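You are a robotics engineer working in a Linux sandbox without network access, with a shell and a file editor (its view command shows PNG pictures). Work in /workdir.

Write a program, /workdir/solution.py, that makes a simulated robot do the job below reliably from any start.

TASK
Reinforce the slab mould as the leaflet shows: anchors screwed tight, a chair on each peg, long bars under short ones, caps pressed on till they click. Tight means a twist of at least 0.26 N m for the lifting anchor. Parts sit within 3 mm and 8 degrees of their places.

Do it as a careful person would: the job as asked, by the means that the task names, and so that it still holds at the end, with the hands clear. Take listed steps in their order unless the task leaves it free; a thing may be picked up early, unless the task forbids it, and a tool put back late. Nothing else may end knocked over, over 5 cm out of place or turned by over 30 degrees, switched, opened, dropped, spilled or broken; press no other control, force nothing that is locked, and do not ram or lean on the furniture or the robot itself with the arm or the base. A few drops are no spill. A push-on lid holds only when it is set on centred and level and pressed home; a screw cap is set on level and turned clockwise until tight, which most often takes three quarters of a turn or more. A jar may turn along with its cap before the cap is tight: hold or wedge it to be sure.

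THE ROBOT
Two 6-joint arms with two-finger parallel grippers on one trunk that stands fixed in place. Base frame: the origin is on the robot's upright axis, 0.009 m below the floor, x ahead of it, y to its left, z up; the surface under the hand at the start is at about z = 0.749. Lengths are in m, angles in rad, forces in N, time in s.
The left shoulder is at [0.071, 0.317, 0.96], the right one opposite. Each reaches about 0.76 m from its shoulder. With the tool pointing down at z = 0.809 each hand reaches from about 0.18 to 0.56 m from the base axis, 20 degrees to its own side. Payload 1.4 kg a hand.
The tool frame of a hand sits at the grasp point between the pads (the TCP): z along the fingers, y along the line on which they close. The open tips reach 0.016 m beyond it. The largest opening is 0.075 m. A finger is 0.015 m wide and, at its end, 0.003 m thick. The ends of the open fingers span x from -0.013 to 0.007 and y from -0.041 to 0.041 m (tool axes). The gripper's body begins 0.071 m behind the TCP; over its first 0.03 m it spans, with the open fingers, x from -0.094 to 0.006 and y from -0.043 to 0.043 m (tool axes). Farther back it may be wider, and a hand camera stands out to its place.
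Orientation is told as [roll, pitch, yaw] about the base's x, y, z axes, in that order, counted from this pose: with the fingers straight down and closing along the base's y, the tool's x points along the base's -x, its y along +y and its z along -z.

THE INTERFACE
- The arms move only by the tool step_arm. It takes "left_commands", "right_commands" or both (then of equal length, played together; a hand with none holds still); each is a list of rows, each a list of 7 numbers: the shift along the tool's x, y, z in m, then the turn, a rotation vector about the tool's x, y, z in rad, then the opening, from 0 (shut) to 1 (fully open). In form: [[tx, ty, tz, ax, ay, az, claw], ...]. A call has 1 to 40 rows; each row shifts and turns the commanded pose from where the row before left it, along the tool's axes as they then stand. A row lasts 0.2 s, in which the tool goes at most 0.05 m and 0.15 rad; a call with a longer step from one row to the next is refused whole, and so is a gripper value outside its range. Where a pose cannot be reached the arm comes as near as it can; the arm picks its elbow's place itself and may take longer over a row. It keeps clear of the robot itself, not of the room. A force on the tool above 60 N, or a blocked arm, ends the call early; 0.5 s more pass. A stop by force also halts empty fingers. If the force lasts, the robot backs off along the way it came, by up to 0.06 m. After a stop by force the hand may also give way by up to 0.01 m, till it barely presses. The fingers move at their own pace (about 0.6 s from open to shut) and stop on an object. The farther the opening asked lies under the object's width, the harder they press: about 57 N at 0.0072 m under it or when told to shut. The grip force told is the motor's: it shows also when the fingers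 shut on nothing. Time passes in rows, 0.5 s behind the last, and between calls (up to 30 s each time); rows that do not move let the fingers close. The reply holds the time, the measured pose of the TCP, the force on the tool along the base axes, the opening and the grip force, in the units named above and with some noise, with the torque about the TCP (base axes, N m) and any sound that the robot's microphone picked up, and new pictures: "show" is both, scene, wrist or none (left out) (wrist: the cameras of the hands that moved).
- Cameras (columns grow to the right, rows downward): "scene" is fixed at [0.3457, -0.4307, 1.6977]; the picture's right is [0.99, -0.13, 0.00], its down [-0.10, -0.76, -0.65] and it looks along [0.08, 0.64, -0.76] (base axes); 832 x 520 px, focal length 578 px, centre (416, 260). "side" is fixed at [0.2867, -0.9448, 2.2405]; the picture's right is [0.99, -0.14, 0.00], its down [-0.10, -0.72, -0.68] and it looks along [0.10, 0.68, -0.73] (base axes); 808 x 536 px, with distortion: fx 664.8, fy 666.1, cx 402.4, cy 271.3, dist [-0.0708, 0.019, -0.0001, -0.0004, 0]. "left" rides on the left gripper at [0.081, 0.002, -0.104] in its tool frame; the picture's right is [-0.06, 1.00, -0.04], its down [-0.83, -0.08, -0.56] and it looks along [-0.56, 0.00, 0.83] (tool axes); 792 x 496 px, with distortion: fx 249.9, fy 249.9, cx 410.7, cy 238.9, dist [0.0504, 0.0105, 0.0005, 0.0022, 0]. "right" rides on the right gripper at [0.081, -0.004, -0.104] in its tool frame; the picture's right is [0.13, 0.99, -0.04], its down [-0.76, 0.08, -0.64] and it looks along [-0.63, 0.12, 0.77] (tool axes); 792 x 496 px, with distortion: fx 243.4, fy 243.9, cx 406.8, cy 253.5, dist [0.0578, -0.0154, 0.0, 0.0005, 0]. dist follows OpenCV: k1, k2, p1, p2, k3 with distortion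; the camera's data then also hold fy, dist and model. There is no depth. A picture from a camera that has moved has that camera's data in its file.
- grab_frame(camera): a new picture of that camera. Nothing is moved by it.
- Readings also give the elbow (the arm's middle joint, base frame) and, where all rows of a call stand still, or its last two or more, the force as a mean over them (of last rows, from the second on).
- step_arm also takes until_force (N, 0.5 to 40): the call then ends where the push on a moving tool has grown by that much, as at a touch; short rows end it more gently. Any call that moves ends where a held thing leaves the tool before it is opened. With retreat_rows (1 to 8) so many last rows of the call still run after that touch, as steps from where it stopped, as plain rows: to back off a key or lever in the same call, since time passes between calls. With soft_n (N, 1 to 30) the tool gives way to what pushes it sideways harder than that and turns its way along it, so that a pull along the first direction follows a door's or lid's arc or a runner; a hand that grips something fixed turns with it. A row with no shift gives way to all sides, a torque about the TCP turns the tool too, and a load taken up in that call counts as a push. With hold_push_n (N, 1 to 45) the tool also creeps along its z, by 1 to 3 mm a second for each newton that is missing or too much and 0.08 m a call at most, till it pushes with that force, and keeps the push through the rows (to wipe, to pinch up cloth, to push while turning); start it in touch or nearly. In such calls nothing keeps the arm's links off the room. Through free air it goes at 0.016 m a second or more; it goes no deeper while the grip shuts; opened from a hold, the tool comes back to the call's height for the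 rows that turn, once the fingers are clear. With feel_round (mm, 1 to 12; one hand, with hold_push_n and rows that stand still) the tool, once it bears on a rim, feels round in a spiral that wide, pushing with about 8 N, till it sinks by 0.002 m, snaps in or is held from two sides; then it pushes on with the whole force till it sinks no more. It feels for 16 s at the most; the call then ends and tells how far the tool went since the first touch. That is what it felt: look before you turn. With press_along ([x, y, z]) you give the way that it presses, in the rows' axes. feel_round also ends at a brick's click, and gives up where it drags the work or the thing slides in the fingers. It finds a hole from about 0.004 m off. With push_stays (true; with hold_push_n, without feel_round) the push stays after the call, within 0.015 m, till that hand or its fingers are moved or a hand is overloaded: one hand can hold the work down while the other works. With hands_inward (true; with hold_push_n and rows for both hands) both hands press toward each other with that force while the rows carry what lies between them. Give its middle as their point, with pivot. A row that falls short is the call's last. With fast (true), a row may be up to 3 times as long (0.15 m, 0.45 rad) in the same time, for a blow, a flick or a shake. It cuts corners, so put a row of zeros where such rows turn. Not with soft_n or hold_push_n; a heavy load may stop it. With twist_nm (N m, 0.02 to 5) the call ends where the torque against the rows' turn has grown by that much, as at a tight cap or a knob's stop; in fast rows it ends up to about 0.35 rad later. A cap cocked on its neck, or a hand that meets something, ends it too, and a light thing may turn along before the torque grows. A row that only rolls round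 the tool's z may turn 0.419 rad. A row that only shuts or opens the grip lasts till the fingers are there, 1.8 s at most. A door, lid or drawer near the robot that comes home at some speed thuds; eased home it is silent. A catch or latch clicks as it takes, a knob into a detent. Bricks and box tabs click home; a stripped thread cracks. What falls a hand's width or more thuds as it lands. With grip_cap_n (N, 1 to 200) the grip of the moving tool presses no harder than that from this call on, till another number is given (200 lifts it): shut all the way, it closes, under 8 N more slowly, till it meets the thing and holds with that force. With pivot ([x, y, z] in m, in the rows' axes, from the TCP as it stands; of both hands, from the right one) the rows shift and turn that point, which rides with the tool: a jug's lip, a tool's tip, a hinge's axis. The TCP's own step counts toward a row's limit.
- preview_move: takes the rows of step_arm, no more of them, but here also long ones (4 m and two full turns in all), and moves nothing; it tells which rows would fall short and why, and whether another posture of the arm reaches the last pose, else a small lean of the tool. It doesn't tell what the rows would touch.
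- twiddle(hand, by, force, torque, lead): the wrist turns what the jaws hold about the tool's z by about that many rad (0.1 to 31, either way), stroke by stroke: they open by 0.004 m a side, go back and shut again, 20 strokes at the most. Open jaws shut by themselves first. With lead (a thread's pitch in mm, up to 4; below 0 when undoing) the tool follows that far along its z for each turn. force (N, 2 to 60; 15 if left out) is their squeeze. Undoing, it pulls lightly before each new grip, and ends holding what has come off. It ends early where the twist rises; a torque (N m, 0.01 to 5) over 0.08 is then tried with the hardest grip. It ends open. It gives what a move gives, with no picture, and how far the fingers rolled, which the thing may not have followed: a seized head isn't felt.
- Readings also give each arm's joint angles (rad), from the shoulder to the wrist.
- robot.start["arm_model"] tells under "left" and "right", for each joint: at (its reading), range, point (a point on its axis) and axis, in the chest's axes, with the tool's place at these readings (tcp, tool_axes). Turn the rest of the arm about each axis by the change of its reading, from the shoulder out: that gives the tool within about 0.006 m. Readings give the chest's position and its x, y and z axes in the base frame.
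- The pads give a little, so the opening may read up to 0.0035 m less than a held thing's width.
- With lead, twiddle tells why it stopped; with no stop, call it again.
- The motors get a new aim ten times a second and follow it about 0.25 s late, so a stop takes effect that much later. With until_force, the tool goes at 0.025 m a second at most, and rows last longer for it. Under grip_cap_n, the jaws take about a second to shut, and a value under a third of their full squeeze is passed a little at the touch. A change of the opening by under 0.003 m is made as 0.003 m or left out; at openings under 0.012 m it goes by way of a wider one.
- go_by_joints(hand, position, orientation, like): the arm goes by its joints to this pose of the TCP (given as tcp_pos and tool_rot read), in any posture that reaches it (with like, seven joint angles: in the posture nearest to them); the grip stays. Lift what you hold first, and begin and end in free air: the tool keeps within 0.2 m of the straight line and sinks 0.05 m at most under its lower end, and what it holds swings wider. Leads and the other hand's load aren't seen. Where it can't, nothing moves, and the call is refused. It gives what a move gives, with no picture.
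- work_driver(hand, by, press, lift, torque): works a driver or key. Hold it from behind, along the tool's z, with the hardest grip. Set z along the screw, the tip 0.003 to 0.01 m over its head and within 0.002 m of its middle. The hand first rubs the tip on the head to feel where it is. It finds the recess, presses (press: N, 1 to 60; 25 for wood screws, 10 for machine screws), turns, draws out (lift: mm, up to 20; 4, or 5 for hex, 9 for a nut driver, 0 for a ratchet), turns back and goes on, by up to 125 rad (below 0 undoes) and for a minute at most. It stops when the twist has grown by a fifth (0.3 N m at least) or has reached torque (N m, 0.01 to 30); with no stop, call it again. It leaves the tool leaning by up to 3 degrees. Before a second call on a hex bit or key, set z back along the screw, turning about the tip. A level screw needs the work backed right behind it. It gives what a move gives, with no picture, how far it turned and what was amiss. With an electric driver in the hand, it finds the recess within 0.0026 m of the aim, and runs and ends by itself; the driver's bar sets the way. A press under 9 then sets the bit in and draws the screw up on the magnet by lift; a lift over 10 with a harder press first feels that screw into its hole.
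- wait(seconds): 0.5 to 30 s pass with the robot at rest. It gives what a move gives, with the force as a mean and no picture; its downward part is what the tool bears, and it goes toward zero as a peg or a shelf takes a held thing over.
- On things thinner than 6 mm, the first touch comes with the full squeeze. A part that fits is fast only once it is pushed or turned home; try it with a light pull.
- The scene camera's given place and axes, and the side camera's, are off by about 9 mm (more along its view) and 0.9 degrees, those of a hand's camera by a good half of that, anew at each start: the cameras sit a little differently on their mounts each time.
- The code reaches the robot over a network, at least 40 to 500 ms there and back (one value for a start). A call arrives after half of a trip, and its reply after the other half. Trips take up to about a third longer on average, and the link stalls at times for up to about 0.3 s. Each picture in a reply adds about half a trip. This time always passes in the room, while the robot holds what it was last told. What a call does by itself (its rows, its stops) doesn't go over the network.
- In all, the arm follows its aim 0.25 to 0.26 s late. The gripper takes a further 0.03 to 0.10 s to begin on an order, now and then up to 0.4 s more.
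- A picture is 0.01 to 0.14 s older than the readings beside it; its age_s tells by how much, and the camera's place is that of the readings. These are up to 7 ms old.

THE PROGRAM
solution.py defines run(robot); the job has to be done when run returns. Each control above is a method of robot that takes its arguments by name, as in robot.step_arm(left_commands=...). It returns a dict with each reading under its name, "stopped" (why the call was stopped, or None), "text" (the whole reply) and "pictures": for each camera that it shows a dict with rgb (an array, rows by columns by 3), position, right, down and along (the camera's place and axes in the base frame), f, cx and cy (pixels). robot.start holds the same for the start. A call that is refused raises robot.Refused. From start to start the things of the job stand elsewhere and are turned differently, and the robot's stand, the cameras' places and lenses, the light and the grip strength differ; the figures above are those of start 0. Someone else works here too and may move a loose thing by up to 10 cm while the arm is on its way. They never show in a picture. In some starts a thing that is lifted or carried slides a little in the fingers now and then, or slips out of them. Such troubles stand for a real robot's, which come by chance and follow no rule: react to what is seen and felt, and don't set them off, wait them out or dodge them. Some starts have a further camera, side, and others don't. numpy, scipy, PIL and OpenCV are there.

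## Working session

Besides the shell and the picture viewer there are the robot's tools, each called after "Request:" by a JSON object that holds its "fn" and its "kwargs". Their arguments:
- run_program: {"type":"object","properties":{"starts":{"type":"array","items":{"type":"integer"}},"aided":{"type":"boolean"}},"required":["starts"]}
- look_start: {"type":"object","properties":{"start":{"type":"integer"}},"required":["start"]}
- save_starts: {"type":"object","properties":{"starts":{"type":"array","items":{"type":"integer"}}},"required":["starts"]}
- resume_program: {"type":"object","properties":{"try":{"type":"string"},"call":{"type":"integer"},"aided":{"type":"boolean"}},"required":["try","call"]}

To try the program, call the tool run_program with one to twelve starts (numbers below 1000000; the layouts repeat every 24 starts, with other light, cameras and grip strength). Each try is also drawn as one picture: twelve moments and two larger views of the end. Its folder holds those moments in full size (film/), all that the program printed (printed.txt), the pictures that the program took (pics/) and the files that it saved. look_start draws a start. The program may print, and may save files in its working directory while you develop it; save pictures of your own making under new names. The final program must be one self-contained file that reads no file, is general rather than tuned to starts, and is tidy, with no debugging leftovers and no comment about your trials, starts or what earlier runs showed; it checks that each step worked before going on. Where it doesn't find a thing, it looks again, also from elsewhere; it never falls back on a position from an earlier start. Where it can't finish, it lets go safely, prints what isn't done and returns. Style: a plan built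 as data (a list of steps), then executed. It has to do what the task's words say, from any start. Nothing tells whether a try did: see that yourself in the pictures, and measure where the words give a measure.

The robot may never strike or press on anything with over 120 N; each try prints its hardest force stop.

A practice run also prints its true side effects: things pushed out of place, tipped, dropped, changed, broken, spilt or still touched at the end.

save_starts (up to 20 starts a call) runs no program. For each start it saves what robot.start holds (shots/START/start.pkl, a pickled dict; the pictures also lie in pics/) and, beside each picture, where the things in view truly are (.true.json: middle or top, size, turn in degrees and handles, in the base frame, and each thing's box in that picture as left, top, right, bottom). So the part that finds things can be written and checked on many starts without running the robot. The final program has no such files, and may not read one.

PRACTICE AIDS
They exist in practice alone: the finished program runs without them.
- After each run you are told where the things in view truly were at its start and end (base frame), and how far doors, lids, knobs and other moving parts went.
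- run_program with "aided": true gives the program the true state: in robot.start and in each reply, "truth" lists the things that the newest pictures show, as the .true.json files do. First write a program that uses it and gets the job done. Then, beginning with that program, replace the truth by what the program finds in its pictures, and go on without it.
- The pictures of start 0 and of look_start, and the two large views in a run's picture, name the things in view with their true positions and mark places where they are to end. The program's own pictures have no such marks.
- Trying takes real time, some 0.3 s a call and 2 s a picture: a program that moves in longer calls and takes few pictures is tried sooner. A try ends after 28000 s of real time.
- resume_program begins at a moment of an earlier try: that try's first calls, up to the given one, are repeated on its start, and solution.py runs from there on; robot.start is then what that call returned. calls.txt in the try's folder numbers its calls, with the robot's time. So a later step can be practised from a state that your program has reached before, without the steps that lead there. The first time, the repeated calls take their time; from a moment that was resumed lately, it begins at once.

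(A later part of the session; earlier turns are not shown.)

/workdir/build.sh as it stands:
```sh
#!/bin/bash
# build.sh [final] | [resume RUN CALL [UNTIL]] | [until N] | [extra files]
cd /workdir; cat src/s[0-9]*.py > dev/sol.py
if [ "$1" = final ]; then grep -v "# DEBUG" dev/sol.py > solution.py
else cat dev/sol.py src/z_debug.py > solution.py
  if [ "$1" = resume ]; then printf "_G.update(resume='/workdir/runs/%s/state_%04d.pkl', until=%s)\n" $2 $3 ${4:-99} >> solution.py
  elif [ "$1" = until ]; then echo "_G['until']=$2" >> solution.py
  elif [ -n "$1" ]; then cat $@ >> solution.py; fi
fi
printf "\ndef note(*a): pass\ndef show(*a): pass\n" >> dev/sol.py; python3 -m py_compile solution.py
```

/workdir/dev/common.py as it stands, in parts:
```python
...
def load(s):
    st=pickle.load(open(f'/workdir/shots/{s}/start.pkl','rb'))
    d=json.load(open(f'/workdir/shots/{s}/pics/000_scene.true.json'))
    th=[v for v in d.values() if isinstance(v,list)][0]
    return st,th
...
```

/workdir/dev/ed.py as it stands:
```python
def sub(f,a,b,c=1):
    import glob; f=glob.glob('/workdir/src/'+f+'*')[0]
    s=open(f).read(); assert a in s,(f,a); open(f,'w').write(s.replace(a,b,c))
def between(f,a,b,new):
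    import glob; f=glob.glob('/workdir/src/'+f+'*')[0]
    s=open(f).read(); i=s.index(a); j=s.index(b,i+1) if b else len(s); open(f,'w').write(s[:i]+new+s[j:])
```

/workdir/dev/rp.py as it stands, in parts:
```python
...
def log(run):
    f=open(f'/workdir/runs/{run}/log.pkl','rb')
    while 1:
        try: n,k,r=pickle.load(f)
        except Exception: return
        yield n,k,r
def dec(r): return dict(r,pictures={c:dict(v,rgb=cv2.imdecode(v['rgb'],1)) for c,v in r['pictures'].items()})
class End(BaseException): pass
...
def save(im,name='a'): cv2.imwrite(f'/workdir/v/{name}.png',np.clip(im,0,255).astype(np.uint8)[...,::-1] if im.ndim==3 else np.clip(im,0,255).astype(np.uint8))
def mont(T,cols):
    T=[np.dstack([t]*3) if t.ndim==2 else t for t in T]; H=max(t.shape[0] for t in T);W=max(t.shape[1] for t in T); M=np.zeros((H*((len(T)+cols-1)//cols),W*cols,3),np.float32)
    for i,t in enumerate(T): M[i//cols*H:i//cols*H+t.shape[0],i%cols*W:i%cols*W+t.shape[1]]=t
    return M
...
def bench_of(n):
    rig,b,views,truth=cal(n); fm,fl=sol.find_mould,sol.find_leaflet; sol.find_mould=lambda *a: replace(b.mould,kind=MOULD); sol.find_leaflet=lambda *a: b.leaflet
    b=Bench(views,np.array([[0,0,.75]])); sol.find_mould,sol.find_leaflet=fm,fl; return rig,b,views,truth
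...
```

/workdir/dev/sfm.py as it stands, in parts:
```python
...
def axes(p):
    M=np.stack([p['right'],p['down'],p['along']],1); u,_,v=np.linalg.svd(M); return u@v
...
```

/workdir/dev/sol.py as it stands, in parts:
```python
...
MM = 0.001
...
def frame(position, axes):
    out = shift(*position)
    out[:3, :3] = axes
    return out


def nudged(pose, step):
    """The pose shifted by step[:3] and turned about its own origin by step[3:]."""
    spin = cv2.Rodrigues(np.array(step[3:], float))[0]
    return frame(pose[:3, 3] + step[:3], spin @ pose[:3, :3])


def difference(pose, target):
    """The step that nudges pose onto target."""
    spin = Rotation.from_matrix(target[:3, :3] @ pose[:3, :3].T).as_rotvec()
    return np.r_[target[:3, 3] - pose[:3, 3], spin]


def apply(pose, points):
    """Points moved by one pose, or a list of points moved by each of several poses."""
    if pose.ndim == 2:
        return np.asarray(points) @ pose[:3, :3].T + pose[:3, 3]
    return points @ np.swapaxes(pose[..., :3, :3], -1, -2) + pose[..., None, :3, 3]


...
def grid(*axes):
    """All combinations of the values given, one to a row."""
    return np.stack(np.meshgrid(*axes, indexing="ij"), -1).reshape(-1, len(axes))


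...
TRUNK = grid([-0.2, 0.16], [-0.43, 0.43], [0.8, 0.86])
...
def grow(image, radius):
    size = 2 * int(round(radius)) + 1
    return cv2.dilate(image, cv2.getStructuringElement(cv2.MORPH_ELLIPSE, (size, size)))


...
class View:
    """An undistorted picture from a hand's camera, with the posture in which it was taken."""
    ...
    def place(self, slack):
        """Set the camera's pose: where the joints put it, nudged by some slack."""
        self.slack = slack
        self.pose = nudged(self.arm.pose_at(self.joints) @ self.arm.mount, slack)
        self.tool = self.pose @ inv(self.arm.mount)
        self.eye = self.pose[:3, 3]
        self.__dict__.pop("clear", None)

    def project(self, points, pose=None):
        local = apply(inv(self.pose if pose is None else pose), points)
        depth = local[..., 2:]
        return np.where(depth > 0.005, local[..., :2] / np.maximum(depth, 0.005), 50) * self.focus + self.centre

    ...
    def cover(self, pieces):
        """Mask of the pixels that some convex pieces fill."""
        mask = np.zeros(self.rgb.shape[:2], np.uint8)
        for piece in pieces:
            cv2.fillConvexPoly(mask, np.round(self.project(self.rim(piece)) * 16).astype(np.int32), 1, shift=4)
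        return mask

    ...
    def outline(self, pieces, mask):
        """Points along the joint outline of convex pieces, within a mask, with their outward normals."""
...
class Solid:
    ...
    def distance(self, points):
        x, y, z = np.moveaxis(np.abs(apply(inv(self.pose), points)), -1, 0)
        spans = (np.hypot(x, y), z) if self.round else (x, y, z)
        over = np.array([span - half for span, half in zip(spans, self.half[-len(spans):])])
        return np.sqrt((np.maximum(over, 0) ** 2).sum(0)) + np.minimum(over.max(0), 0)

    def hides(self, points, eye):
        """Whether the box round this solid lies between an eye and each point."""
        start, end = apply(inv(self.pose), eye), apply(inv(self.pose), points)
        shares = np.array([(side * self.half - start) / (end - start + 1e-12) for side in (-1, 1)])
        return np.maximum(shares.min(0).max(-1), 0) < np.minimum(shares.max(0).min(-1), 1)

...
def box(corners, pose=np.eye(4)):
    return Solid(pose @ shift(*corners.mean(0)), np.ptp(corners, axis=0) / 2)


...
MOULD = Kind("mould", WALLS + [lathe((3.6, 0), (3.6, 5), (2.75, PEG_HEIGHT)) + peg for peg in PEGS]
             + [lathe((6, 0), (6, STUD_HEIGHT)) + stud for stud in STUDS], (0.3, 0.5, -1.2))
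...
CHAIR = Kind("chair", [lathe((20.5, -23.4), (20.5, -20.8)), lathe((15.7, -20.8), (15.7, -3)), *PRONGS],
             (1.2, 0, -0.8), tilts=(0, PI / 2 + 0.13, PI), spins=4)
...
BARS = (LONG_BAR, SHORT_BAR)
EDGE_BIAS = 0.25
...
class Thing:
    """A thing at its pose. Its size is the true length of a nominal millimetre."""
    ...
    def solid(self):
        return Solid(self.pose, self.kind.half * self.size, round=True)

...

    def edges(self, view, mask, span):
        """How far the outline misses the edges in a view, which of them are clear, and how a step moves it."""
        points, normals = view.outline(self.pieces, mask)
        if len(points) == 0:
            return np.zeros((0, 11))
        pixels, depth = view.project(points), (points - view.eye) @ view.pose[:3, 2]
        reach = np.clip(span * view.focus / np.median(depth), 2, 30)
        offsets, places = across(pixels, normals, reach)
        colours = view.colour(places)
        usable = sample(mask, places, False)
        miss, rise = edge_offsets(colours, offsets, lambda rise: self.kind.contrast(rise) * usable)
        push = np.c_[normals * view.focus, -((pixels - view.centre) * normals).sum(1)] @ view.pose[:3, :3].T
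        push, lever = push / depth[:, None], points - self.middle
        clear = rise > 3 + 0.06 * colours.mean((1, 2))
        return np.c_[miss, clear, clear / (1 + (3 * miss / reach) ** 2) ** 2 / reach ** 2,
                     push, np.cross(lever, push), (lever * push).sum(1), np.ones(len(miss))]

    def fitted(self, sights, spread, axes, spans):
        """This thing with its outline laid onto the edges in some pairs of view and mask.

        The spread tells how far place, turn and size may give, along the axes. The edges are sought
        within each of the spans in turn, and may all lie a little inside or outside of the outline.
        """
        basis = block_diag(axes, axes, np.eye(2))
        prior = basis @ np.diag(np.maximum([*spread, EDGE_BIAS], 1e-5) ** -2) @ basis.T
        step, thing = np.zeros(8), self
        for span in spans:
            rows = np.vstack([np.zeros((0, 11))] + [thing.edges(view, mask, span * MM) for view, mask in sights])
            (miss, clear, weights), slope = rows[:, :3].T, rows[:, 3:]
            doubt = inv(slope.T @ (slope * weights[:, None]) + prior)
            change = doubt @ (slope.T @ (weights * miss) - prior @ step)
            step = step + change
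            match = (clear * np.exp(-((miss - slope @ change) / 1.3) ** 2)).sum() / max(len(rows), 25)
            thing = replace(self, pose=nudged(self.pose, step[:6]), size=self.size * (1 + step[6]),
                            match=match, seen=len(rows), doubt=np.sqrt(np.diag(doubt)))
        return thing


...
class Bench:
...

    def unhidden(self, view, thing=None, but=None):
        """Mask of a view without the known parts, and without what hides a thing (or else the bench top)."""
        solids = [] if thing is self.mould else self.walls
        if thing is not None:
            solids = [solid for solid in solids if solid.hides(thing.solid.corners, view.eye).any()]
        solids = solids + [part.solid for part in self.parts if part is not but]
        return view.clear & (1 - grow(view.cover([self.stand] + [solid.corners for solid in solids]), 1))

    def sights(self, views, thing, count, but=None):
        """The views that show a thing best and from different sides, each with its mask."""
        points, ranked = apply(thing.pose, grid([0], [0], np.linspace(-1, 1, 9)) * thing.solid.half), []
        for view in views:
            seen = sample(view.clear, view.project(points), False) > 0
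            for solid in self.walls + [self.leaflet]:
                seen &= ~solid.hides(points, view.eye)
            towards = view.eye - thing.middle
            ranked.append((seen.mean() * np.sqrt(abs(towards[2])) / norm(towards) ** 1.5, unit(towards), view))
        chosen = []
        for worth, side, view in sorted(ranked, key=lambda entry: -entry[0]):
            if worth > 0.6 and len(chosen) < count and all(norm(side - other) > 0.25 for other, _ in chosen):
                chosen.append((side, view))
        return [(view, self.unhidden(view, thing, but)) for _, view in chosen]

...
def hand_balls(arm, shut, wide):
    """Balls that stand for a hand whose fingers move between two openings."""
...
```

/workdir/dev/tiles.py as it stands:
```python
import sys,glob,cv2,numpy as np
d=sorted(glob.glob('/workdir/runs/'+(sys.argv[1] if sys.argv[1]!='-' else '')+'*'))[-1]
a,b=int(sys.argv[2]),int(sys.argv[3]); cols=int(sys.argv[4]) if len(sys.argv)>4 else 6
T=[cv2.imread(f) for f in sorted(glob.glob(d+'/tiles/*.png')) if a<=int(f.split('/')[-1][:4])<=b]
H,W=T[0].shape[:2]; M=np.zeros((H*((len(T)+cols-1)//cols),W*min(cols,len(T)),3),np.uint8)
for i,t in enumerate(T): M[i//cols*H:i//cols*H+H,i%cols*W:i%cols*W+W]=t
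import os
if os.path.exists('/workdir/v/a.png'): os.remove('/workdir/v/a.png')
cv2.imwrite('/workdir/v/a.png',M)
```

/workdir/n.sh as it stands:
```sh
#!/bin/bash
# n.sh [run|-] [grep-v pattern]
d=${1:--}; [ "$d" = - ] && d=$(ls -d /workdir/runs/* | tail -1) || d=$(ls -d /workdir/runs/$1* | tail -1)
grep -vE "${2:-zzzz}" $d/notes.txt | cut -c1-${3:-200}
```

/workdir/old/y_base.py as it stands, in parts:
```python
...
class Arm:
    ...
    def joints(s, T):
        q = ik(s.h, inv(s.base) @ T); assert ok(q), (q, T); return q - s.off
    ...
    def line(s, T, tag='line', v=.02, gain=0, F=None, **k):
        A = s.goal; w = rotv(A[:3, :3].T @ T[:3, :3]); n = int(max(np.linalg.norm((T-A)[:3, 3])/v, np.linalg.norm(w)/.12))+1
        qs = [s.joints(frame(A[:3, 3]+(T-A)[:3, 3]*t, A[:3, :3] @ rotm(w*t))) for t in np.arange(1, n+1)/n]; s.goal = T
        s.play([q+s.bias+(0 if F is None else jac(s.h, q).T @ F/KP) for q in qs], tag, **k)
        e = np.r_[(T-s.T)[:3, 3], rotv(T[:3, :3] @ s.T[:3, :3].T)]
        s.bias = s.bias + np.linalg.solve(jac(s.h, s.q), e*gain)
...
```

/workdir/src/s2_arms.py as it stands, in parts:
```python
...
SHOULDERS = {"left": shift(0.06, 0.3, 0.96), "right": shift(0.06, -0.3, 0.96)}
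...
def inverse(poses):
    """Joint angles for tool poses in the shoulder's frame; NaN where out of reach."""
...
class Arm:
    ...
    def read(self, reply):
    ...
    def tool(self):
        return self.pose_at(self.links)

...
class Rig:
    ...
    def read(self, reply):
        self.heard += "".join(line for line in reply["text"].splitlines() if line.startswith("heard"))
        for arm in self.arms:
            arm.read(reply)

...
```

View /workdir/runs/028_start263/film.png

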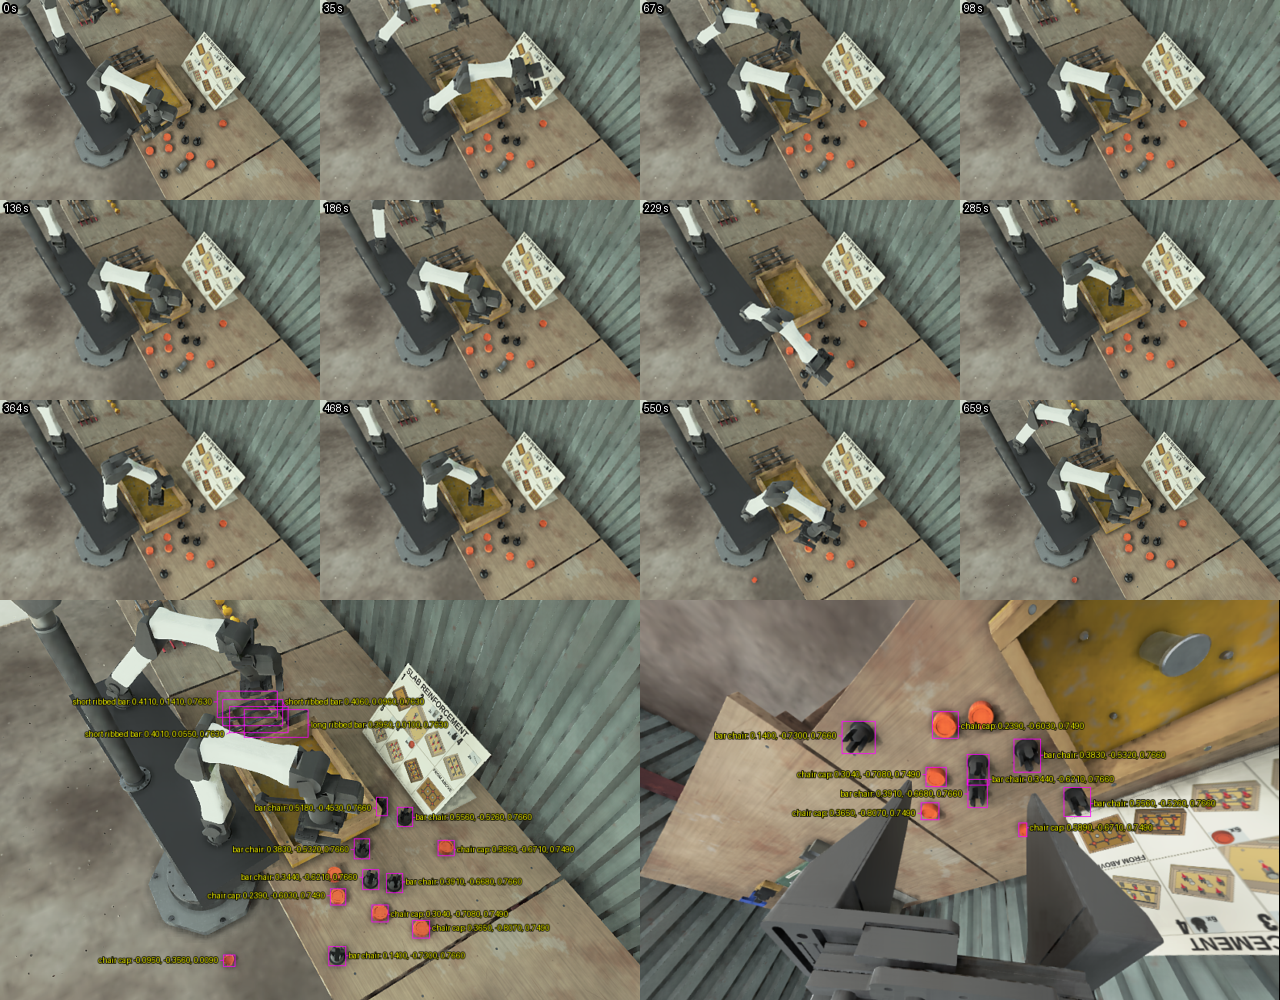

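```bash
cd /workdir; grep -h "out of reach" runs/028*/notes.txt | cut -c1-330; ./n.sh 028_start269 "servo|register|stroke|twist" 150 | awk '$1>=368 && $1<=405 || $1>=697 && $1<=812'; ./n.sh 028_start269 "take" 150 | awk '$1>=707 && $1<=745 && /servo|regi/'; python3 dev/tiles.py 028_start269 697 790 8
```

```text
147 TEXT step_arm right hand out of reach, approached as far as the arm can: row 1 (row 1: the arm would meet the robot's body; short by 0.007 m and 0.0 rad)
148 TEXT step_arm right hand out of reach, approached as far as the arm can: row 1 (row 1: the arm would meet the robot's body; short by 0.009 m and 0.0 rad)
368 SITS chair 0.90 619 [-0.496 -0.483 -0.665] [-1.5 1.0 3.5]
368 STEP 6 chair at -60, -110 mm cpu 78.94
368 LEG left 3.21 True [0.57 0.038 0.756] [0.335 -0.128 0.778]
369 sight chair 0.00 0 [0 0 0 0 0 0]
369 TROUBLE the chair is not where it was
374 search ['chair'] [('chair', 0.55), ('chair', 0.48), ('chair', 0.47)]
375 search ['chair'] [('chair', 0.55), ('chair', 0.48), ('chair', 0.47)]
377 search ['chair'] [('chair', 0.41), ('chair', 0.36), ('chair', 0.29)]
378 search ['chair'] [('chair', 0.41), ('chair', 0.36), ('chair', 0.26)]
380 search ['chair'] [('chair', 0.4), ('chair', 0.38), ('chair', 0.38)]
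381 search ['chair'] [('chair', 0.4), ('chair', 0.38), ('chair', 0.38)]
382 search [] [('chair', 0.19), ('chair', 0.14), ('chair', 0.13)]
382 LEG left 3.25 True [0.57 0.038 0.756] [0.335 -0.128 0.778]
383 sight chair 0.00 0 [0 0 0 0 0 0]
383 TROUBLE the chair is not where it was
388 search [] [('chair', 0.3), ('chair', 0.16), ('chair', 0.14)]
388 LEG left 3.44 True [0.57 0.037 0.756] [0.335 -0.128 0.778]
389 sight chair 0.00 0 [0 0 0 0 0 0]
389 TROUBLE the chair is not where it was
393 search [] [('chair', 0.46), ('chair', 0.3), ('chair', 0.22)]
393 LEG left 3.31 True [0.57 0.038 0.756] [0.335 -0.128 0.778]
395 sight chair 0.00 0 [0 0 0 0 0 0]
395 TROUBLE the chair is not where it was
400 search [] [('chair', 0.43), ('chair', 0.32), ('chair', 0.24)]
400 LEG left 3.36 True [0.57 0.038 0.756] [0.335 -0.128 0.778]
401 sight chair 0.55 14 [0.8 -0.3 0.1 0.0 0.0 -14.3]
697 SITS cap 0.80 127 [-0.938 0.938 0.521] [5.3 0.1 0.0]
697 STEP 14 cap at 60, -110 mm cpu 123.65
697 LEG right 1.78 True [0.423 -0.337 0.74] [0.459 -0.119 0.804]
699 sight cap 0.84 136 [0.561 -0.211 0.038 0 -0 0]
705 take 38.41
708 hold 39.90 0.87 0.87 107 [0.3 -0.1 -0.7 0.1 -10.8 0.0]
709 hold 39.90 0.95 0.95 62 [-0.0 -0.1 -0.2 -0.0 -1.8 -0.0]
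712 hold 39.90 0.98 0.98 45 [-0.034 0.016 -0.028 0.055 -0.237 0.001]
717 seat [0.3 0.0 -2.0]
726 TEXT step_arm heard: snap
726 press heard: snap [3.2 1.4 6.6]
733 SITS cap 0.69 105 [-1.0 0.5 2.6] [1.4 -4.2 0.0]
733 LEG right 1.69 True [0.458 -0.118 0.806] [0.459 -0.119 0.804]
734 sight cap 0.94 41 [0.581 -0.315 0.006 0 0 -0]
740 take 38.41
743 hold 39.90 0.91 0.92 49 [-1.2 -0.0 -1.1 0.1 -9.2 -0.0]
744 TEXT step_arm heard: pop
744 hold 39.90 0.97 0.97 78 [0.2 -0.0 -0.1 0.6 -2.8 -0.1]
747 hold 39.90 0.99 0.99 50 [-0.01 -0.062 -0.023 0.232 0.166 -0.026]
754 seat [1.4 0.9 9.9]
755 stirred [2.0 1.1 10.1]
762 seat [1.6 1.7 10.0]
763 stirred [1.4 3.1 9.9]
770 seat [1.1 0.4 9.2]
771 stirred [1.6 0.4 9.7]
778 seat [1.6 0.3 8.7]
779 stirred [2.0 0.1 9.5]
786 seat [1.8 1.0 8.9]
787 stirred [2.0 0.5 9.2]
794 seat [1.8 2.0 8.8]
795 stirred [1.0 2.2 9.4]
802 seat [0.6 1.6 8.8]
803 stirred [1.0 1.4 9.5]
809 seat [0.7 -0.6 9.2]
810 stirred [1.3 -1.5 9.0]
810 TROUBLE the cap does not go into its seat
707 servo 0.00 [-0.7 0.1 -1.3 0.0 -2.1 -0.3] [0.6 0.4 -1.8]
708 servo 0.00 [-0.584 0.01 -0.256 0.024 -1.2 -0.25] [0.4 -0.8 -0.8]
709 register 0.35 678 [-0.12 0.673 -0.319 0.275 -0.029 0.267]
710 servo 0.00 [1.6 -0.0 0.5 5.4 -13.9 6.1] [-6.5 -4.0 -0.7]
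711 servo 0.00 [-0.6 -0.7 0.3 -1.0 -1.7 4.4] [0.6 0.6 1.6]
712 servo 0.00 [-1.1 -0.1 -0.1 0.3 5.8 3.8] [-1.0 -0.6 1.0]
712 register 0.42 618 [-0.197 -0.636 -0.34 0.337 0.083 0.051]
713 servo 0.00 [-1.7 -0.8 -1.5 -2.0 10.2 -1.1] [-3.4 -2.6 -0.4]
714 servo 0.00 [0.2 -0.6 -1.1 -3.1 3.3 -1.0] [-0.4 -1.5 -0.5]
715 servo 0.00 [0.2 -0.1 -1.5 -2.4 2.0 -0.5] [0.3 0.1 0]
716 servo 0.50 [0.4 0.0 -0.3 -0.4 -1.9 -0.5] [5.0 2.3 0.1]
717 servo 3 [0.252 0.05 -0.005 -0.284 -0.624 -0.466] [2.7 1.4 4.0]
720 servo 0.00 [-3.2 -1.7 -5.9 -7.6 13.3 -0.0] [-1.0 -1.1 -2.3]
721 servo 0.00 [-0.4 -0.3 -1.1 1.8 -4.5 0.8] [-0.3 -0.6 -0.9]
722 servo 0.00 [0.7 0.5 3.8 2.9 -6.5 0.8] [-2.9 -0.9 -0.7]
722 register 0.43 746 [0.7 0.3 -0.1 2.0 -1.1 0.4]
723 register 0.36 579 [-1.1 0.313 -0.419 0.907 0.52 0.11]
724 servo 0.00 [0.5 2.0 0.9 2.5 -5.5 10.4] [1.2 1.0 0.4]
725 servo 0.00 [-0.5 1.1 0.7 2.4 -5.7 5.4] [-0.2 0.0 2.1]
726 servo 4 [-2.4 -0.2 -0.2 -4.2 9.6 1.4] [3.2 1.4 6.6]
727 servo 2.00 [-2.5 -0.3 0.2 -4.3 9.9 1.3] [1.8 1.7 4.1]
728 servo 0.04 [-2.3 -0.6 -2.6 -3.7 10.3 0.3] [0 0.6 0.3]
729 servo 0 [-3.1 -0.9 -7.5 -4.2 11.1 0.3] [0.1 0.4 -1.2]
730 register 0.49 489 [-0.595 0.344 -1.2 -0.666 -0.16 0.238]
732 register 0.40 757 [3.7 1.1 1.6 -5.3 4.1 -0.4]
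733 register 0.62 347 [-1.5 0.8 2.9 -5.3 -1.9 -2.1]
735 servo 0.00 [0.4 1.2 0.5 3.1 -9.0 10.6] [-0.6 0.2 1.4]
736 servo 0.00 [0.0 0.6 -1.0 0.1 2.3 4.2] [0.3 0.0 1.7]
737 servo 0.00 [-1.1 0.1 -0.1 0.0 2.7 3.4] [0.8 0.7 2.0]
738 servo 0.00 [-0.2 -0.1 -0.1 -1.3 -2.2 2.1] [1.4 0.3 1.2]
739 servo 0.00 [0.1 0.0 1.3 -0.6 -3.8 1.9] [1.1 -0.7 1.0]
741 servo 0.00 [-1.0 -0.4 -6.6 -2.8 7.0 -0.4] [-0.2 -1.3 -5.2]
742 servo 0.00 [-2.4 -0.9 -11.8 -7.9 19.6 -0.4] [3.6 0.8 -4.5]
743 servo 0.00 [-3.4 -7.2 -11.0 -42.8 19.0 -1.7] [3.3 1.7 -4.6]
744 register 0.35 497 [-1.1 -0.074 0.428 -0.318 0.113 0.182]
745 servo 0.00 [0.7 -0.8 1.0 1.5 -9.4 -1.3] [-0.7 -0.4 1.1]
```

View /workdir/v/a.png

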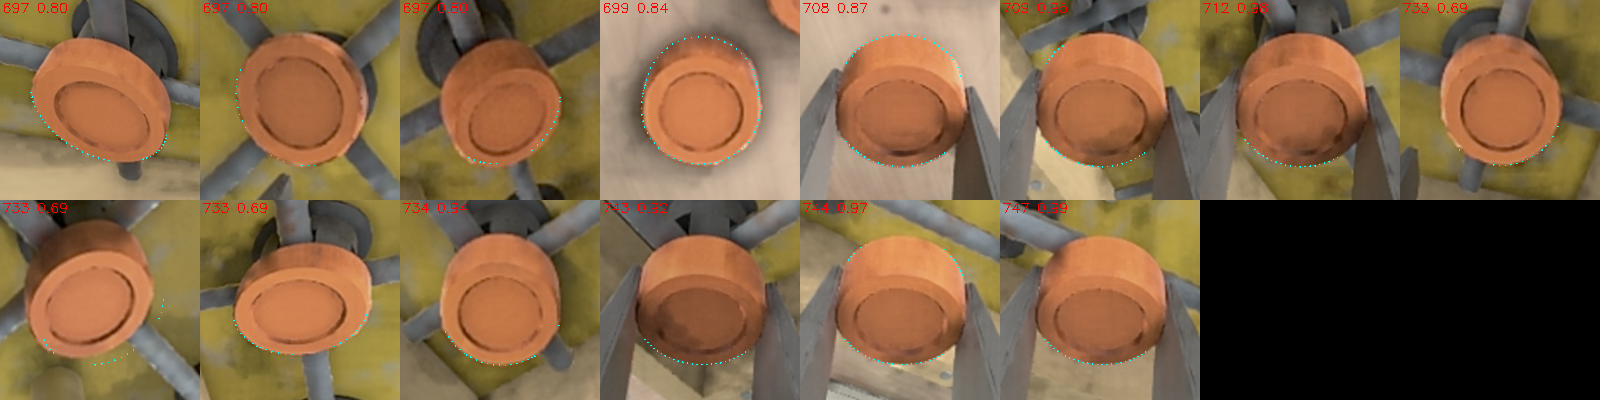

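```bash
cd /workdir/dev; grep -c stirred ../runs/028*/notes.txt; grep -h " press " ../runs/028*/notes.txt; cat > cmds.py <<'E'
from rp import *
def pose_of(r,h): return frame(np.array(r[h+'_tcp_pos']),Rotation.from_euler('xyz',r[h+'_tool_rot']).as_matrix()*[-1,1,-1])
def track(run):
    C={}
    for i,(n,k,r) in enumerate(log(run)):
        if not isinstance(r,dict): continue
        for h in SHOULDERS:
            if n=='start': C[h]=pose_of(r,h)
            if n=='go_by_joints' and k['hand']==h: C[h]=frame(np.array(k['position']),Rotation.from_euler('xyz',k['orientation']).as_matrix()*[-1,1,-1])
            for row in k.get(h+'_commands',[]): C[h]=C[h]@nudged(np.eye(4),np.array(row[:6]))
        yield i,n,k,r,dict(C)
if __name__=='__main__':
  for run in ('028_start257','028_start256'):
    for i,n,k,r,C in track(run):
        for h in SHOULDERS:
            d=difference(pose_of(r,h),C[h])
            if norm(d[:3])>.05 and r[h+'_wrist_force'][2]>22 or 'blocked' in r['text'] and h+'_commands' in k: print(run[-3:],i,h,d.round(3),round(norm(d[:3]),3),r[h+'_wrist_force'],'blocked' in r['text'],(inverse(inv(SHOULDERS[h])@C[h])-inverse(inv(SHOULDERS[h])@pose_of(r,h))).round(2))
  rig,b,views,truth=bench_of(263); arm=rig.arms[1]
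  for i,n,k,r,C in track('028_start263'):
    if i in (146,147,148):
        for P in (pose_of(r,'right'),C['right']):
            B=hand_balls(arm,r['right_finger_gap'],r['right_finger_gap']); d=box(TRUNK).distance(apply(P,B[:,:3]))-B[:,3]; j=d.argmin(); print(i,P[:3,3],d[j].round(4),B[j],apply(P,B[j,:3]),r['right_joint angles'])
E
python3 cmds.py
```

```text
../runs/028_start246/notes.txt:0
../runs/028_start256/notes.txt:0
../runs/028_start257/notes.txt:10
../runs/028_start263/notes.txt:0
../runs/028_start269/notes.txt:52
724 press heard: snap [0.8 1.3 37.7]
764 press heard: snap [3.3 0.0 39.7]
714 press heard: snap [2.7 -2.0 23.7]
795 press heard: snap [2.0 1.8 14.3]
690 press heard: snap [2.8 3.1 28.2]
726 press heard: snap [3.2 1.4 6.6]
1222 press  [8.7 4.9 50.6]
257 714 left [-0.087  0.042 -0.095  0.171  0.359  0.002] 0.136 [2.7, -2.0, 23.7] False [0.   0.14 0.1  0.15 0.   0.  ]
257 755 right [-0.083 -0.055 -0.106 -0.219  0.354 -0.004] 0.146 [-2.9, -1.2, 25.1] False [-0.01  0.18  0.08  0.15 -0.02 -0.01]
257 756 right [-0.106 -0.069 -0.115 -0.268  0.433 -0.009] 0.171 [2.4, 3.4, 29.3] False [-0.01  0.19  0.12  0.2  -0.02 -0.  ]
257 757 right [-0.135 -0.086 -0.13  -0.331  0.537 -0.011] 0.207 [4.9, 3.5, 35.7] False [-0.01  0.24  0.15  0.25 -0.02 -0.  ]
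257 758 right [-0.177 -0.112 -0.161 -0.438  0.712 -0.006] 0.264 [-4.7, -3.1, 1.8] True [-0.01  0.32  0.16  0.36 -0.03 -0.01]
257 837 right [-0.083 -0.048 -0.101 -0.198  0.339 -0.007] 0.139 [0.1, 0.7, 24.4] False [-0.    0.16  0.1   0.13 -0.01  0.01]
257 838 right [-0.105 -0.062 -0.108 -0.25   0.429 -0.006] 0.163 [4.5, 1.4, 28.1] False [-0.    0.19  0.1   0.21 -0.01  0.  ]
257 839 right [-0.133 -0.078 -0.123 -0.307  0.523 -0.006] 0.197 [-2.1, -2.1, 32.3] False [-0.    0.23  0.13  0.24 -0.01  0.  ]
257 840 right [-0.169 -0.1   -0.153 -0.4    0.672 -0.002] 0.249 [-4.0, -2.2, 5.6] True [-0.    0.31  0.16  0.32 -0.02 -0.  ]
257 922 right [-0.081 -0.05  -0.097 -0.199  0.334 -0.002] 0.136 [1.9, 2.3, 23.6] False [-0.    0.15  0.11  0.13 -0.01 -0.  ]
257 923 right [-0.108 -0.066 -0.111 -0.259  0.43  -0.005] 0.168 [3.5, 1.8, 27.5] False [-0.    0.19  0.12  0.19 -0.01 -0.  ]
257 924 right [-0.132 -0.081 -0.125 -0.312  0.522 -0.007] 0.199 [3.1, 1.7, 33.4] False [-0.01  0.23  0.14  0.24 -0.01  0.  ]
257 925 right [-0.169 -0.103 -0.154 -0.406  0.674 -0.002] 0.251 [-5.2, -2.5, 5.4] True [-0.01  0.31  0.15  0.32 -0.02 -0.  ]
256 721 left [-0.031 -0.011 -0.051 -0.044  0.154  0.   ] 0.061 [-1.4, -0.5, 24.0] False [-0.01  0.12  0.05 -0.01  0.   -0.01]
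256 722 left [-0.035 -0.012 -0.057 -0.049  0.167  0.   ] 0.068 [0.8, 0.3, 28.4] False [-0.    0.14  0.06 -0.02  0.   -0.01]
256 723 left [-0.046 -0.016 -0.065 -0.062  0.2   -0.   ] 0.081 [-0.1, 0.7, 32.6] False [-0.    0.15  0.08 -0.02 -0.   -0.  ]
256 724 left [-0.058 -0.02  -0.076 -0.078  0.244 -0.   ] 0.098 [0.8, 1.3, 37.7] False [-0.    0.18  0.1  -0.02 -0.01 -0.  ]
256 761 left [-0.029  0.    -0.05   0.001  0.142 -0.007] 0.058 [-2.1, 0.8, 22.3] False [-0.    0.11  0.05 -0.02 -0.    0.01]
256 762 left [-0.038  0.001 -0.061  0.003  0.176 -0.006] 0.071 [1.0, -0.5, 28.5] False [-0.    0.14  0.06 -0.03  0.    0.01]
256 763 left [-0.048  0.001 -0.069  0.003  0.21  -0.008] 0.084 [3.4, 0.2, 32.8] False [-0.    0.16  0.08 -0.03  0.    0.01]
256 764 left [-0.062  0.001 -0.08   0.005  0.259 -0.006] 0.101 [3.3, 0.0, 39.7] False [ 0.    0.19  0.09 -0.03  0.    0.01]
146 [ 0.1548 -0.4786  0.7828] 0.0059 [-0.092  -0.052  -0.059   0.0023] [ 0.0676 -0.4382  0.8564] [-1.407, 0.365, 0.0, 2.375, 0.778, 1.433, 1.88]
146 [ 0.1561 -0.4763  0.781 ] 0.0046 [-0.092  -0.052  -0.059   0.0023] [ 0.0688 -0.4369  0.855 ] [-1.407, 0.365, 0.0, 2.375, 0.778, 1.433, 1.88]
147 [ 0.1545 -0.4758  0.7798] 0.0043 [-0.092  -0.052  -0.059   0.0023] [ 0.0676 -0.4365  0.8543] [-1.405, 0.382, 0.0, 2.377, 0.775, 1.433, 1.878]
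147 [ 0.1569 -0.4724  0.7719] 0.0012 [-0.092  -0.052  -0.059   0.0023] [ 0.0695 -0.4335  0.846 ] [-1.405, 0.382, 0.0, 2.377, 0.775, 1.433, 1.878]
148 [ 0.1545 -0.4758  0.7798] 0.0043 [-0.092  -0.052  -0.059   0.0023] [ 0.0676 -0.4365  0.8543] [-1.405, 0.382, 0.0, 2.377, 0.775, 1.433, 1.878]
148 [ 0.158  -0.4694  0.7635] -0.002 [-0.092  -0.052  -0.059   0.0023] [ 0.0704 -0.4303  0.8372] [-1.405, 0.382, 0.0, 2.377, 0.775, 1.433, 1.878]
```

```bash
cd /workdir/dev; cat > st.py <<'E'
from rp import *
class _U(pickle.Unpickler):
    def persistent_load(s,i): return None if i=='_spy' else getattr(sol,i)
def states(run): return sorted(int(f[-8:-4]) for f in glob.glob(f'/workdir/runs/{run}/state_*.pkl'))
def state(run,call): return _U(open(f'/workdir/runs/{run}/state_%04d.pkl'%call,'rb')).load()
def views_of(run,a=0,b=9999):
    """(call, worker at step start, worker at step end, view)"""
    S=states(run); w=nx=None
    for i,(n,k,r) in enumerate(log(run)):
        if i>b: return
        if w and isinstance(r,dict):
            w.rig.read(r)
            for arm in w.rig.arms:
                if i>=a and arm.name in r['pictures']: arm.drift=np.eye(4); yield i,w,nx,View(arm,dec(r)['pictures'][arm.name])
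        if i in S and (S[-1]==i or S[S.index(i)+1]>=a): w=state(run,i); nx=state(run,S[S.index(i)+1]) if i!=S[-1] else None
E
cat > t20.py <<'E'
from st import *
T=[]
for run,calls in (('028_start269',(732,733)),('028_start246',(619,)),('028_start257',(749,))):
  for i,w,nx,v in views_of(run,calls[0],calls[-1]):
    b=w.bench; m=b.unhidden(v,b.mould); pts,nr=v.outline(b.mould.pieces,m); rows=b.mould.edges(v,m,.003); im=v.rgb.copy(); im[m==0]=im[m==0]*.7
    for u,n,r in list(zip(v.project(pts),nr,rows))[::3]:
        cv2.line(im,tuple((u*16).astype(int).tolist()),tuple(((u+n*r[0]*5*r[1])*16).astype(int).tolist()),(0,255,255) if r[1] else (255,0,0),1,8,4)
    T.append(im)
save(mont(T,2))
E
rm -f ../v/a.png; python3 t20.py
```

```text
(no output)
```

View /workdir/v/a.png

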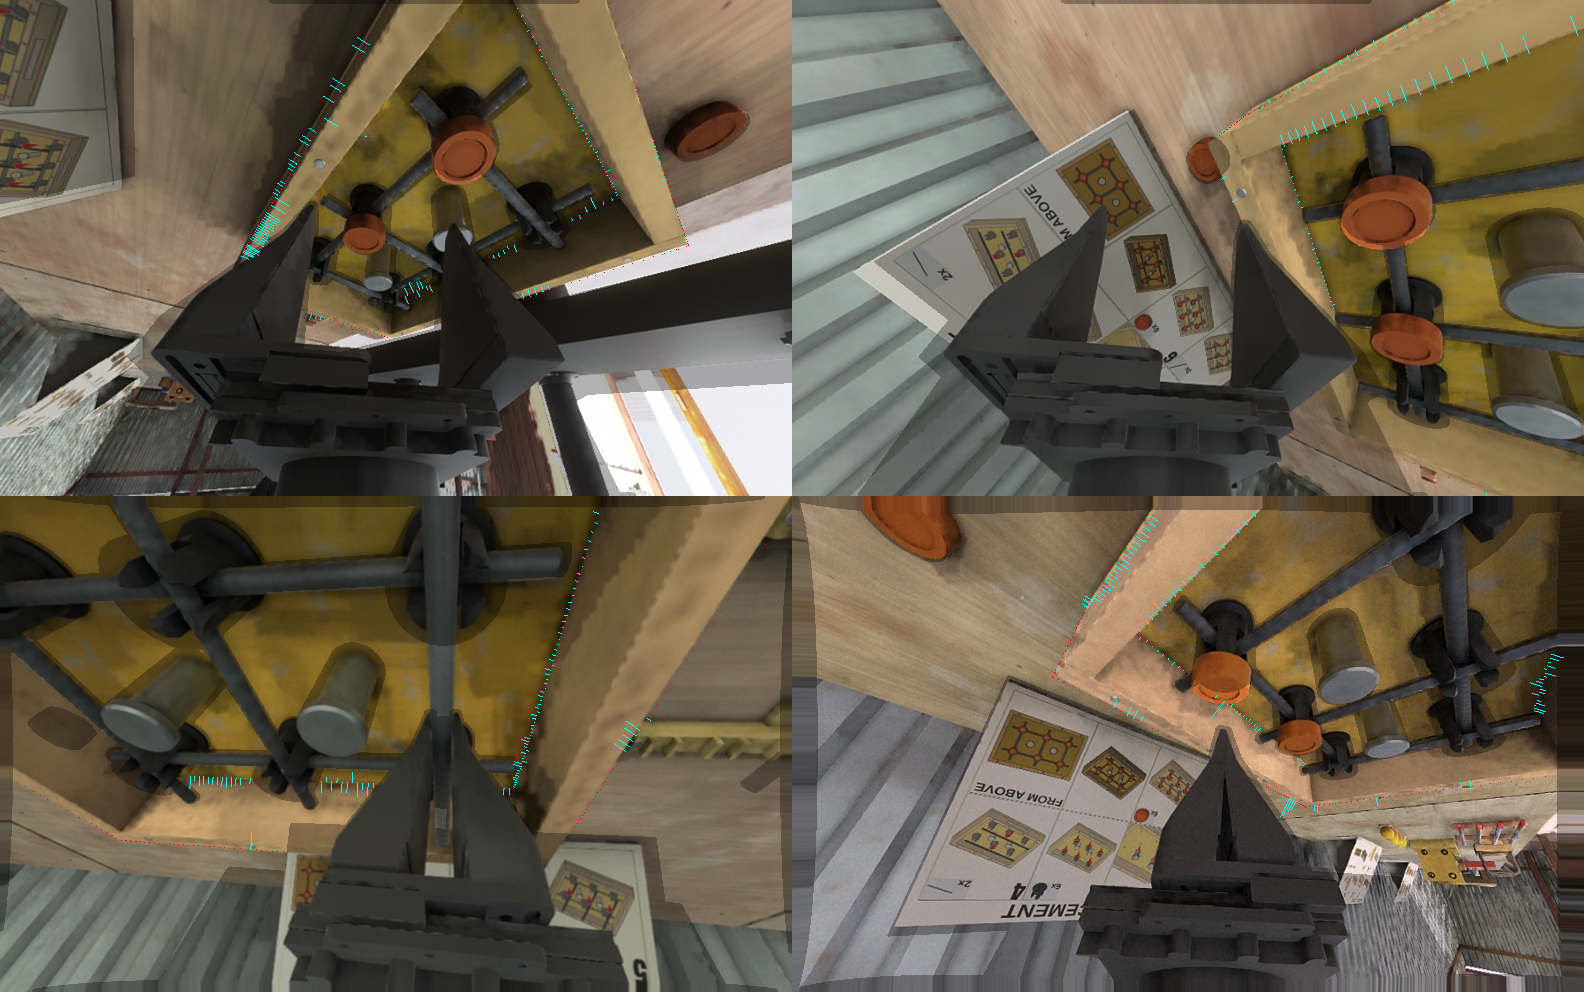

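```bash
cd /workdir/dev && python3 - <<'E'
from ed import *
sub('s5','def edges(self, view, mask, span):','def edges(self, view, mask, span, pivot):')
sub('s5','points - self.middle\n','points - pivot\n')
between('s5','    def fitted(',None,'''    def fitted(self, sights, spread, axes, spans, company=()):
        """This thing with its outline laid onto the edges in some pairs of view and mask.

        The spread tells how far place, turn and size may give, along the axes. The edges are sought
        within each of the spans in turn, and may all lie a little inside or outside of the outline.
        The company, triples of thing, view and mask, moves along with it.
        """
        basis = block_diag(axes, axes, np.eye(2))
        prior = basis @ np.diag(np.maximum([*spread, EDGE_BIAS], 1e-5) ** -2) @ basis.T
        group = [(self, *sight) for sight in sights] + list(company)
        step, thing = np.zeros(8), self
        for span in spans:
            motion, rows = thing.pose @ inv(self.pose), [np.zeros((0, 11))]
            for member, view, mask in group:
                moved = Thing(member.kind, motion @ member.pose, thing.size)
                rows.append(moved.edges(view, mask, span * MM, thing.middle))
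            rows = np.vstack(rows)
            (miss, clear, weights), slope = rows[:, :3].T, rows[:, 3:]
            doubt = inv(slope.T @ (slope * weights[:, None]) + prior)
            change = doubt @ (slope.T @ (weights * miss) - prior @ step)
            step = step + change
            match = (clear * np.exp(-((miss - slope @ change) / 1.3) ** 2)).sum() / max(len(rows), 25)
            thing = replace(self, pose=nudged(self.pose, step[:6]), size=self.size * (1 + step[6]),
                            match=match, seen=len(rows), doubt=np.sqrt(np.diag(doubt)))
        return thing


''')
between('s6','''

    def unhidden''','    def sights','''
    def unhidden(self, view, thing=None, but=None):
        """Mask of a view without the known parts and whatever else hides a thing, or the bench top."""
        solids = [solid for part in self.parts if part is not but for solid in part.solids]
        if thing is None:
            pieces = [self.stand] + [solid.corners for solid in solids + self.walls]
        else:
            corners = thing.solid.corners
            level = corners[:, 2].min()
            solids += [solid for solid in self.walls + [self.leaflet] if solid.hides(corners, view.eye).any()]
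            pieces = [np.maximum(solid.corners, [-np.inf, -np.inf, level]) for solid in solids
                      if solid.corners[:, 2].max() > level + 0.002]
        return view.clear & (1 - grow(view.cover(pieces), 2))

''')
E
cd ..; ./build.sh; cd dev; cat > t21.py <<'E'
from st import *
run=sys.argv[1]; end=int(sys.argv[2]); S=states(run); res={}
def reg(w,v,marks,give,rot,skip):
    b=w.bench; floor=apply(b.mould.pose,grid([-126,126],[-176,176],[0])*b.size)
    m=v.clear&v.cover([floor])&(1-grow(v.cover([s.corners for p in b.parts for s in p.solids]),4))
    comp=[(p,v,b.unhidden(v,p,p)) for p in marks if p is not skip]
    piv=Thing(MOULD,v.tool,b.size)
    f=piv.fitted([],[give]*3+[rot]*3+[0],np.eye(3),(4,3,2,1.5),[(b.mould,v,m)]+comp)
    v.arm.drift=v.tool@inv(f.pose); v.place(np.zeros(6)); return f
for i,w,nx,v in views_of(run,S[3]+1,end):
    if i%2 : continue
    b=w.bench; b.parts=nx.fixed; marks=[p for p in nx.fixed[:-1] if p.kind not in BARS]
    ch=[p for p in marks if p.kind is CHAIR and len(v.outline(p.pieces,b.unhidden(v,p,p))[0])>60]
    if not ch: continue
    p=min(ch,key=lambda p:norm(p.middle-v.tool[:3,3]))
    if norm(p.middle-v.tool[:3,3])>.16: continue
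    for name in (None,(.00015,.0005),(.0003,.001),(.001,.002)):
        v.arm.drift=np.eye(4); v.place(np.zeros(6))
        f=reg(w,v,marks,*name,p) if name else None
        s=p.fitted([(v,b.unhidden(v,p,p))],[.003,.003,0,0,0,.1,0],np.eye(3),(5,3,2,1.5,1.5))
        res.setdefault(name,[]).append([*(s.middle-p.middle)[:2]*1e3,f.match if f else 0,v.joints[2],nx.fixed.index(p)])
for k,r in res.items():
    r=np.array(r); e=norm(r[:,:2],axis=1); print(run,k,len(r),'rms %.2f med %.2f max %.2f match %.2f..%.2f'%(np.sqrt((e**2).mean()),np.median(e),e.max(),r[:,2].min(),np.median(r[:,2])),'J3 at max %.2f'%r[e.argmax(),3])
E
(python3 t21.py 028_start246 578; python3 t21.py 028_start257 721) & (python3 t21.py 028_start256 770; python3 t21.py 028_start269 697); wait
```

```text
028_start246 None 25 rms 1.26 med 1.11 max 2.09 match 0.00..0.00 J3 at max 0.61
028_start246 (0.00015, 0.0005) 25 rms 1.06 med 0.99 max 1.90 match 0.40..0.56 J3 at max 0.61
028_start246 (0.0003, 0.001) 25 rms 0.80 med 0.69 max 1.56 match 0.53..0.66 J3 at max 0.61
028_start246 (0.001, 0.002) 25 rms 0.73 med 0.50 max 1.72 match 0.59..0.75 J3 at max 1.22
028_start256 None 43 rms 0.92 med 0.79 max 2.04 match 0.00..0.00 J3 at max 1.66
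028_start256 (0.00015, 0.0005) 43 rms 0.82 med 0.66 max 1.91 match 0.46..0.68 J3 at max 1.76
028_start256 (0.0003, 0.001) 43 rms 0.74 med 0.55 max 2.01 match 0.55..0.72 J3 at max 1.76
028_start256 (0.001, 0.002) 43 rms 0.70 med 0.54 max 1.91 match 0.57..0.74 J3 at max 2.03
028_start257 None 40 rms 1.12 med 0.81 max 2.96 match 0.00..0.00 J3 at max 0.58
028_start257 (0.00015, 0.0005) 40 rms 1.03 med 0.71 max 2.92 match 0.18..0.66 J3 at max 0.58
028_start257 (0.0003, 0.001) 40 rms 0.92 med 0.61 max 2.74 match 0.21..0.74 J3 at max 0.58
028_start257 (0.001, 0.002) 40 rms 0.79 med 0.59 max 1.67 match 0.54..0.78 J3 at max 0.58
028_start269 None 33 rms 1.39 med 1.19 max 3.26 match 0.00..0.00 J3 at max 0.70
028_start269 (0.00015, 0.0005) 33 rms 1.33 med 1.14 max 3.16 match 0.26..0.65 J3 at max 0.70
028_start269 (0.0003, 0.001) 33 rms 1.27 med 0.84 max 2.74 match 0.27..0.71 J3 at max 0.70
028_start269 (0.001, 0.002) 33 rms 1.23 med 0.74 max 2.70 match 0.29..0.75 J3 at max 1.66
```

```bash
cd /workdir/dev; cat t19.py t17.py par.sh; grep -n "SURVEY" -A8 ../src/s4_calibration.py | head -30
```

```text
from rp import *
SPAN={ANCHOR:(-28,28),CHAIR:(-20,21),CAP:(-8,6.5),LONG_BAR:(-150,150),SHORT_BAR:(-100,100)}
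def search(pl,arm,p,seed=0):
    b=pl.bench; r=np.random.default_rng(seed); lo,hi=SPAN[p.kind]; w=WIDTHS[p.kind][1]*p.size
    balls=hand_balls(arm,w+.005,w+.005); balls[:-10,3]=0
    def ev(X):
        spin,pitch,lean,along,inset=X.T
        T0=shift(inset*MM,0,along*p.size)@turn(1,PI-pitch)@shift(z=-.008)
        L=apply(inv(T0),grid([0],[0],np.arange(lo,hi,1.))*p.size)*1e3; x,z=L[...,0],L[...,2]
        ov=((x<5.2)&(z<14.5)&(z>-20)&(x>-4.5-(16-z)*.75)).sum(1)
        T=p.pose@turn(2,spin)@shift(z=along*p.size)@turn(0,lean)@shift(z=-along*p.size)@T0; q=arm.joints_for(T)
        ok=(joint_room(q)>.03)&(q[:,2]>.35)&(ov>=4)&(np.abs(lean)<.4); c=np.full(len(X),np.inf); room=np.zeros(len(X))
        ok&=np.cumsum(ok)<1500
        if ok.any(): room[ok]=b.clearance(T[ok],balls,p,.006)*1e3
        c[ok]=(-room+3/np.maximum(ov,1)+np.abs(lean)*2+strain(q))[ok]
        return c,room,ov,q
    S=np.array([PI,PI,.4,(hi-lo)/2+8,12]); X=r.uniform(-S,S,(20000,5))
    for i in range(9):
        c,room,ov,q=ev(X); k=np.argsort(c)[:40]; k=k[np.isfinite(c[k])]
        if len(k)==0: return None
        best=(room[k[0]].round(1),ov[k[0]],X[k[0]].round(2),q[k[0],2].round(2)); X=np.vstack([X[k],r.normal(X[r.choice(k,600)],[.15,.1,.08,4,3]*np.array(.75**i))])
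    return best
if __name__=='__main__':
  for n in sys.argv[1:]:
    rig,b,views,truth=scene(n[-3:]); pl=Planner(rig.arms,b); P=b.parts; b.parts=[]
    for p in P:
        if p.kind in BARS: p.pose[2,3]=max(p.pose[2,3],b.height+5*b.size)
        if pl.ease(p)>3:
            L=apply(inv(b.ground),p.middle)*1e3; R=[(s,a.name[0]) for a in rig.arms for s in [search(pl,a,p)] if s]
            s,a=max(R,key=lambda s:s[0][0]) if R else (('none',),'')
            print(n[-3:],p.kind.name,L.round().astype(int)[:2],a,*s)
from rp import *
for n in sys.argv[1:]:
    rig,b,views,truth=scene(n[-3:]); pl=Planner(rig.arms,b); loose=list(b.parts); o=n[-3:]; t=time.time(); last=None
    for kind,g in goals(b):
        o+=' '+(kind.name[:2].upper()+' ')*(kind is not last); last=kind; P=[p for p in loose if p.kind is kind]
        for i in range(5):
            leg=pl.next_leg(P,g)
            if leg.cost==np.inf:
                p=P[0]; o+='FAIL(%.3f,%s)'%(min(norm((p.middle-a.base[:3,3])[:2]) for a in rig.arms),round(pl.ease(p),1)); p.move(g); loose.remove(p); break
            o+=leg.arm.name[0]+('%.1f'%leg.cost if i==0 else ''); leg.part.move(leg.target); P=[leg.part]
            if leg.target is g: loose.remove(leg.part); break
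    print(o,round(time.time()-t),'s')
#!/bin/bash
# par.sh script.py 'run globs'
export OMP_NUM_THREADS=1 OPENBLAS_NUM_THREADS=1; cd /workdir/runs; R=$(ls -d ${2:-021* 024* 025*} 2>/dev/null); cd ../dev; echo $R | xargs -n1 -P2 python3 $1 2>/tmp/err; tail -${3:-6} /tmp/err | cut -c1-200
3:SURVEY = np.array([(0.0, 0.0, 1.7, 1.44, 0.0, 0.0), (0.75, 0.5, 1.1, 1.35, 0.0, 0.3),
4-                   (0.5, 0.8, 0.7, 1.3, 0.25, -1.6), (0.9, 0.05, 1.7, 1.35, -0.2, 1.5),
5-                   (0.1, 0.5, 1.1, 1.35, 0.0, 1.7), (-0.1, 0.35, 1.6, 1.4, 0.1, -1.0),
6-                   (-0.75, 0.5, 1.1, 1.35, 0.0, -0.3), (-0.5, 0.8, 0.7, 1.3, -0.25, 1.6),
7-                   (-0.9, 0.05, 1.7, 1.35, 0.2, -1.5)])
8-OFFSET_SPREAD = np.array([15, 12, 12, 50, 50, 60]) * 1e-3
9-BASE_SPREAD = np.array([3, 3, 3, 15, 15, 2]) * 1e-3
10-MOUNT_SPREAD = np.array([5, 5, 5, 15, 15, 15]) * 1e-3
11-SAG_SPREAD = np.array([1, 5, 15, 30, 50, 1]) * 1e-3
```

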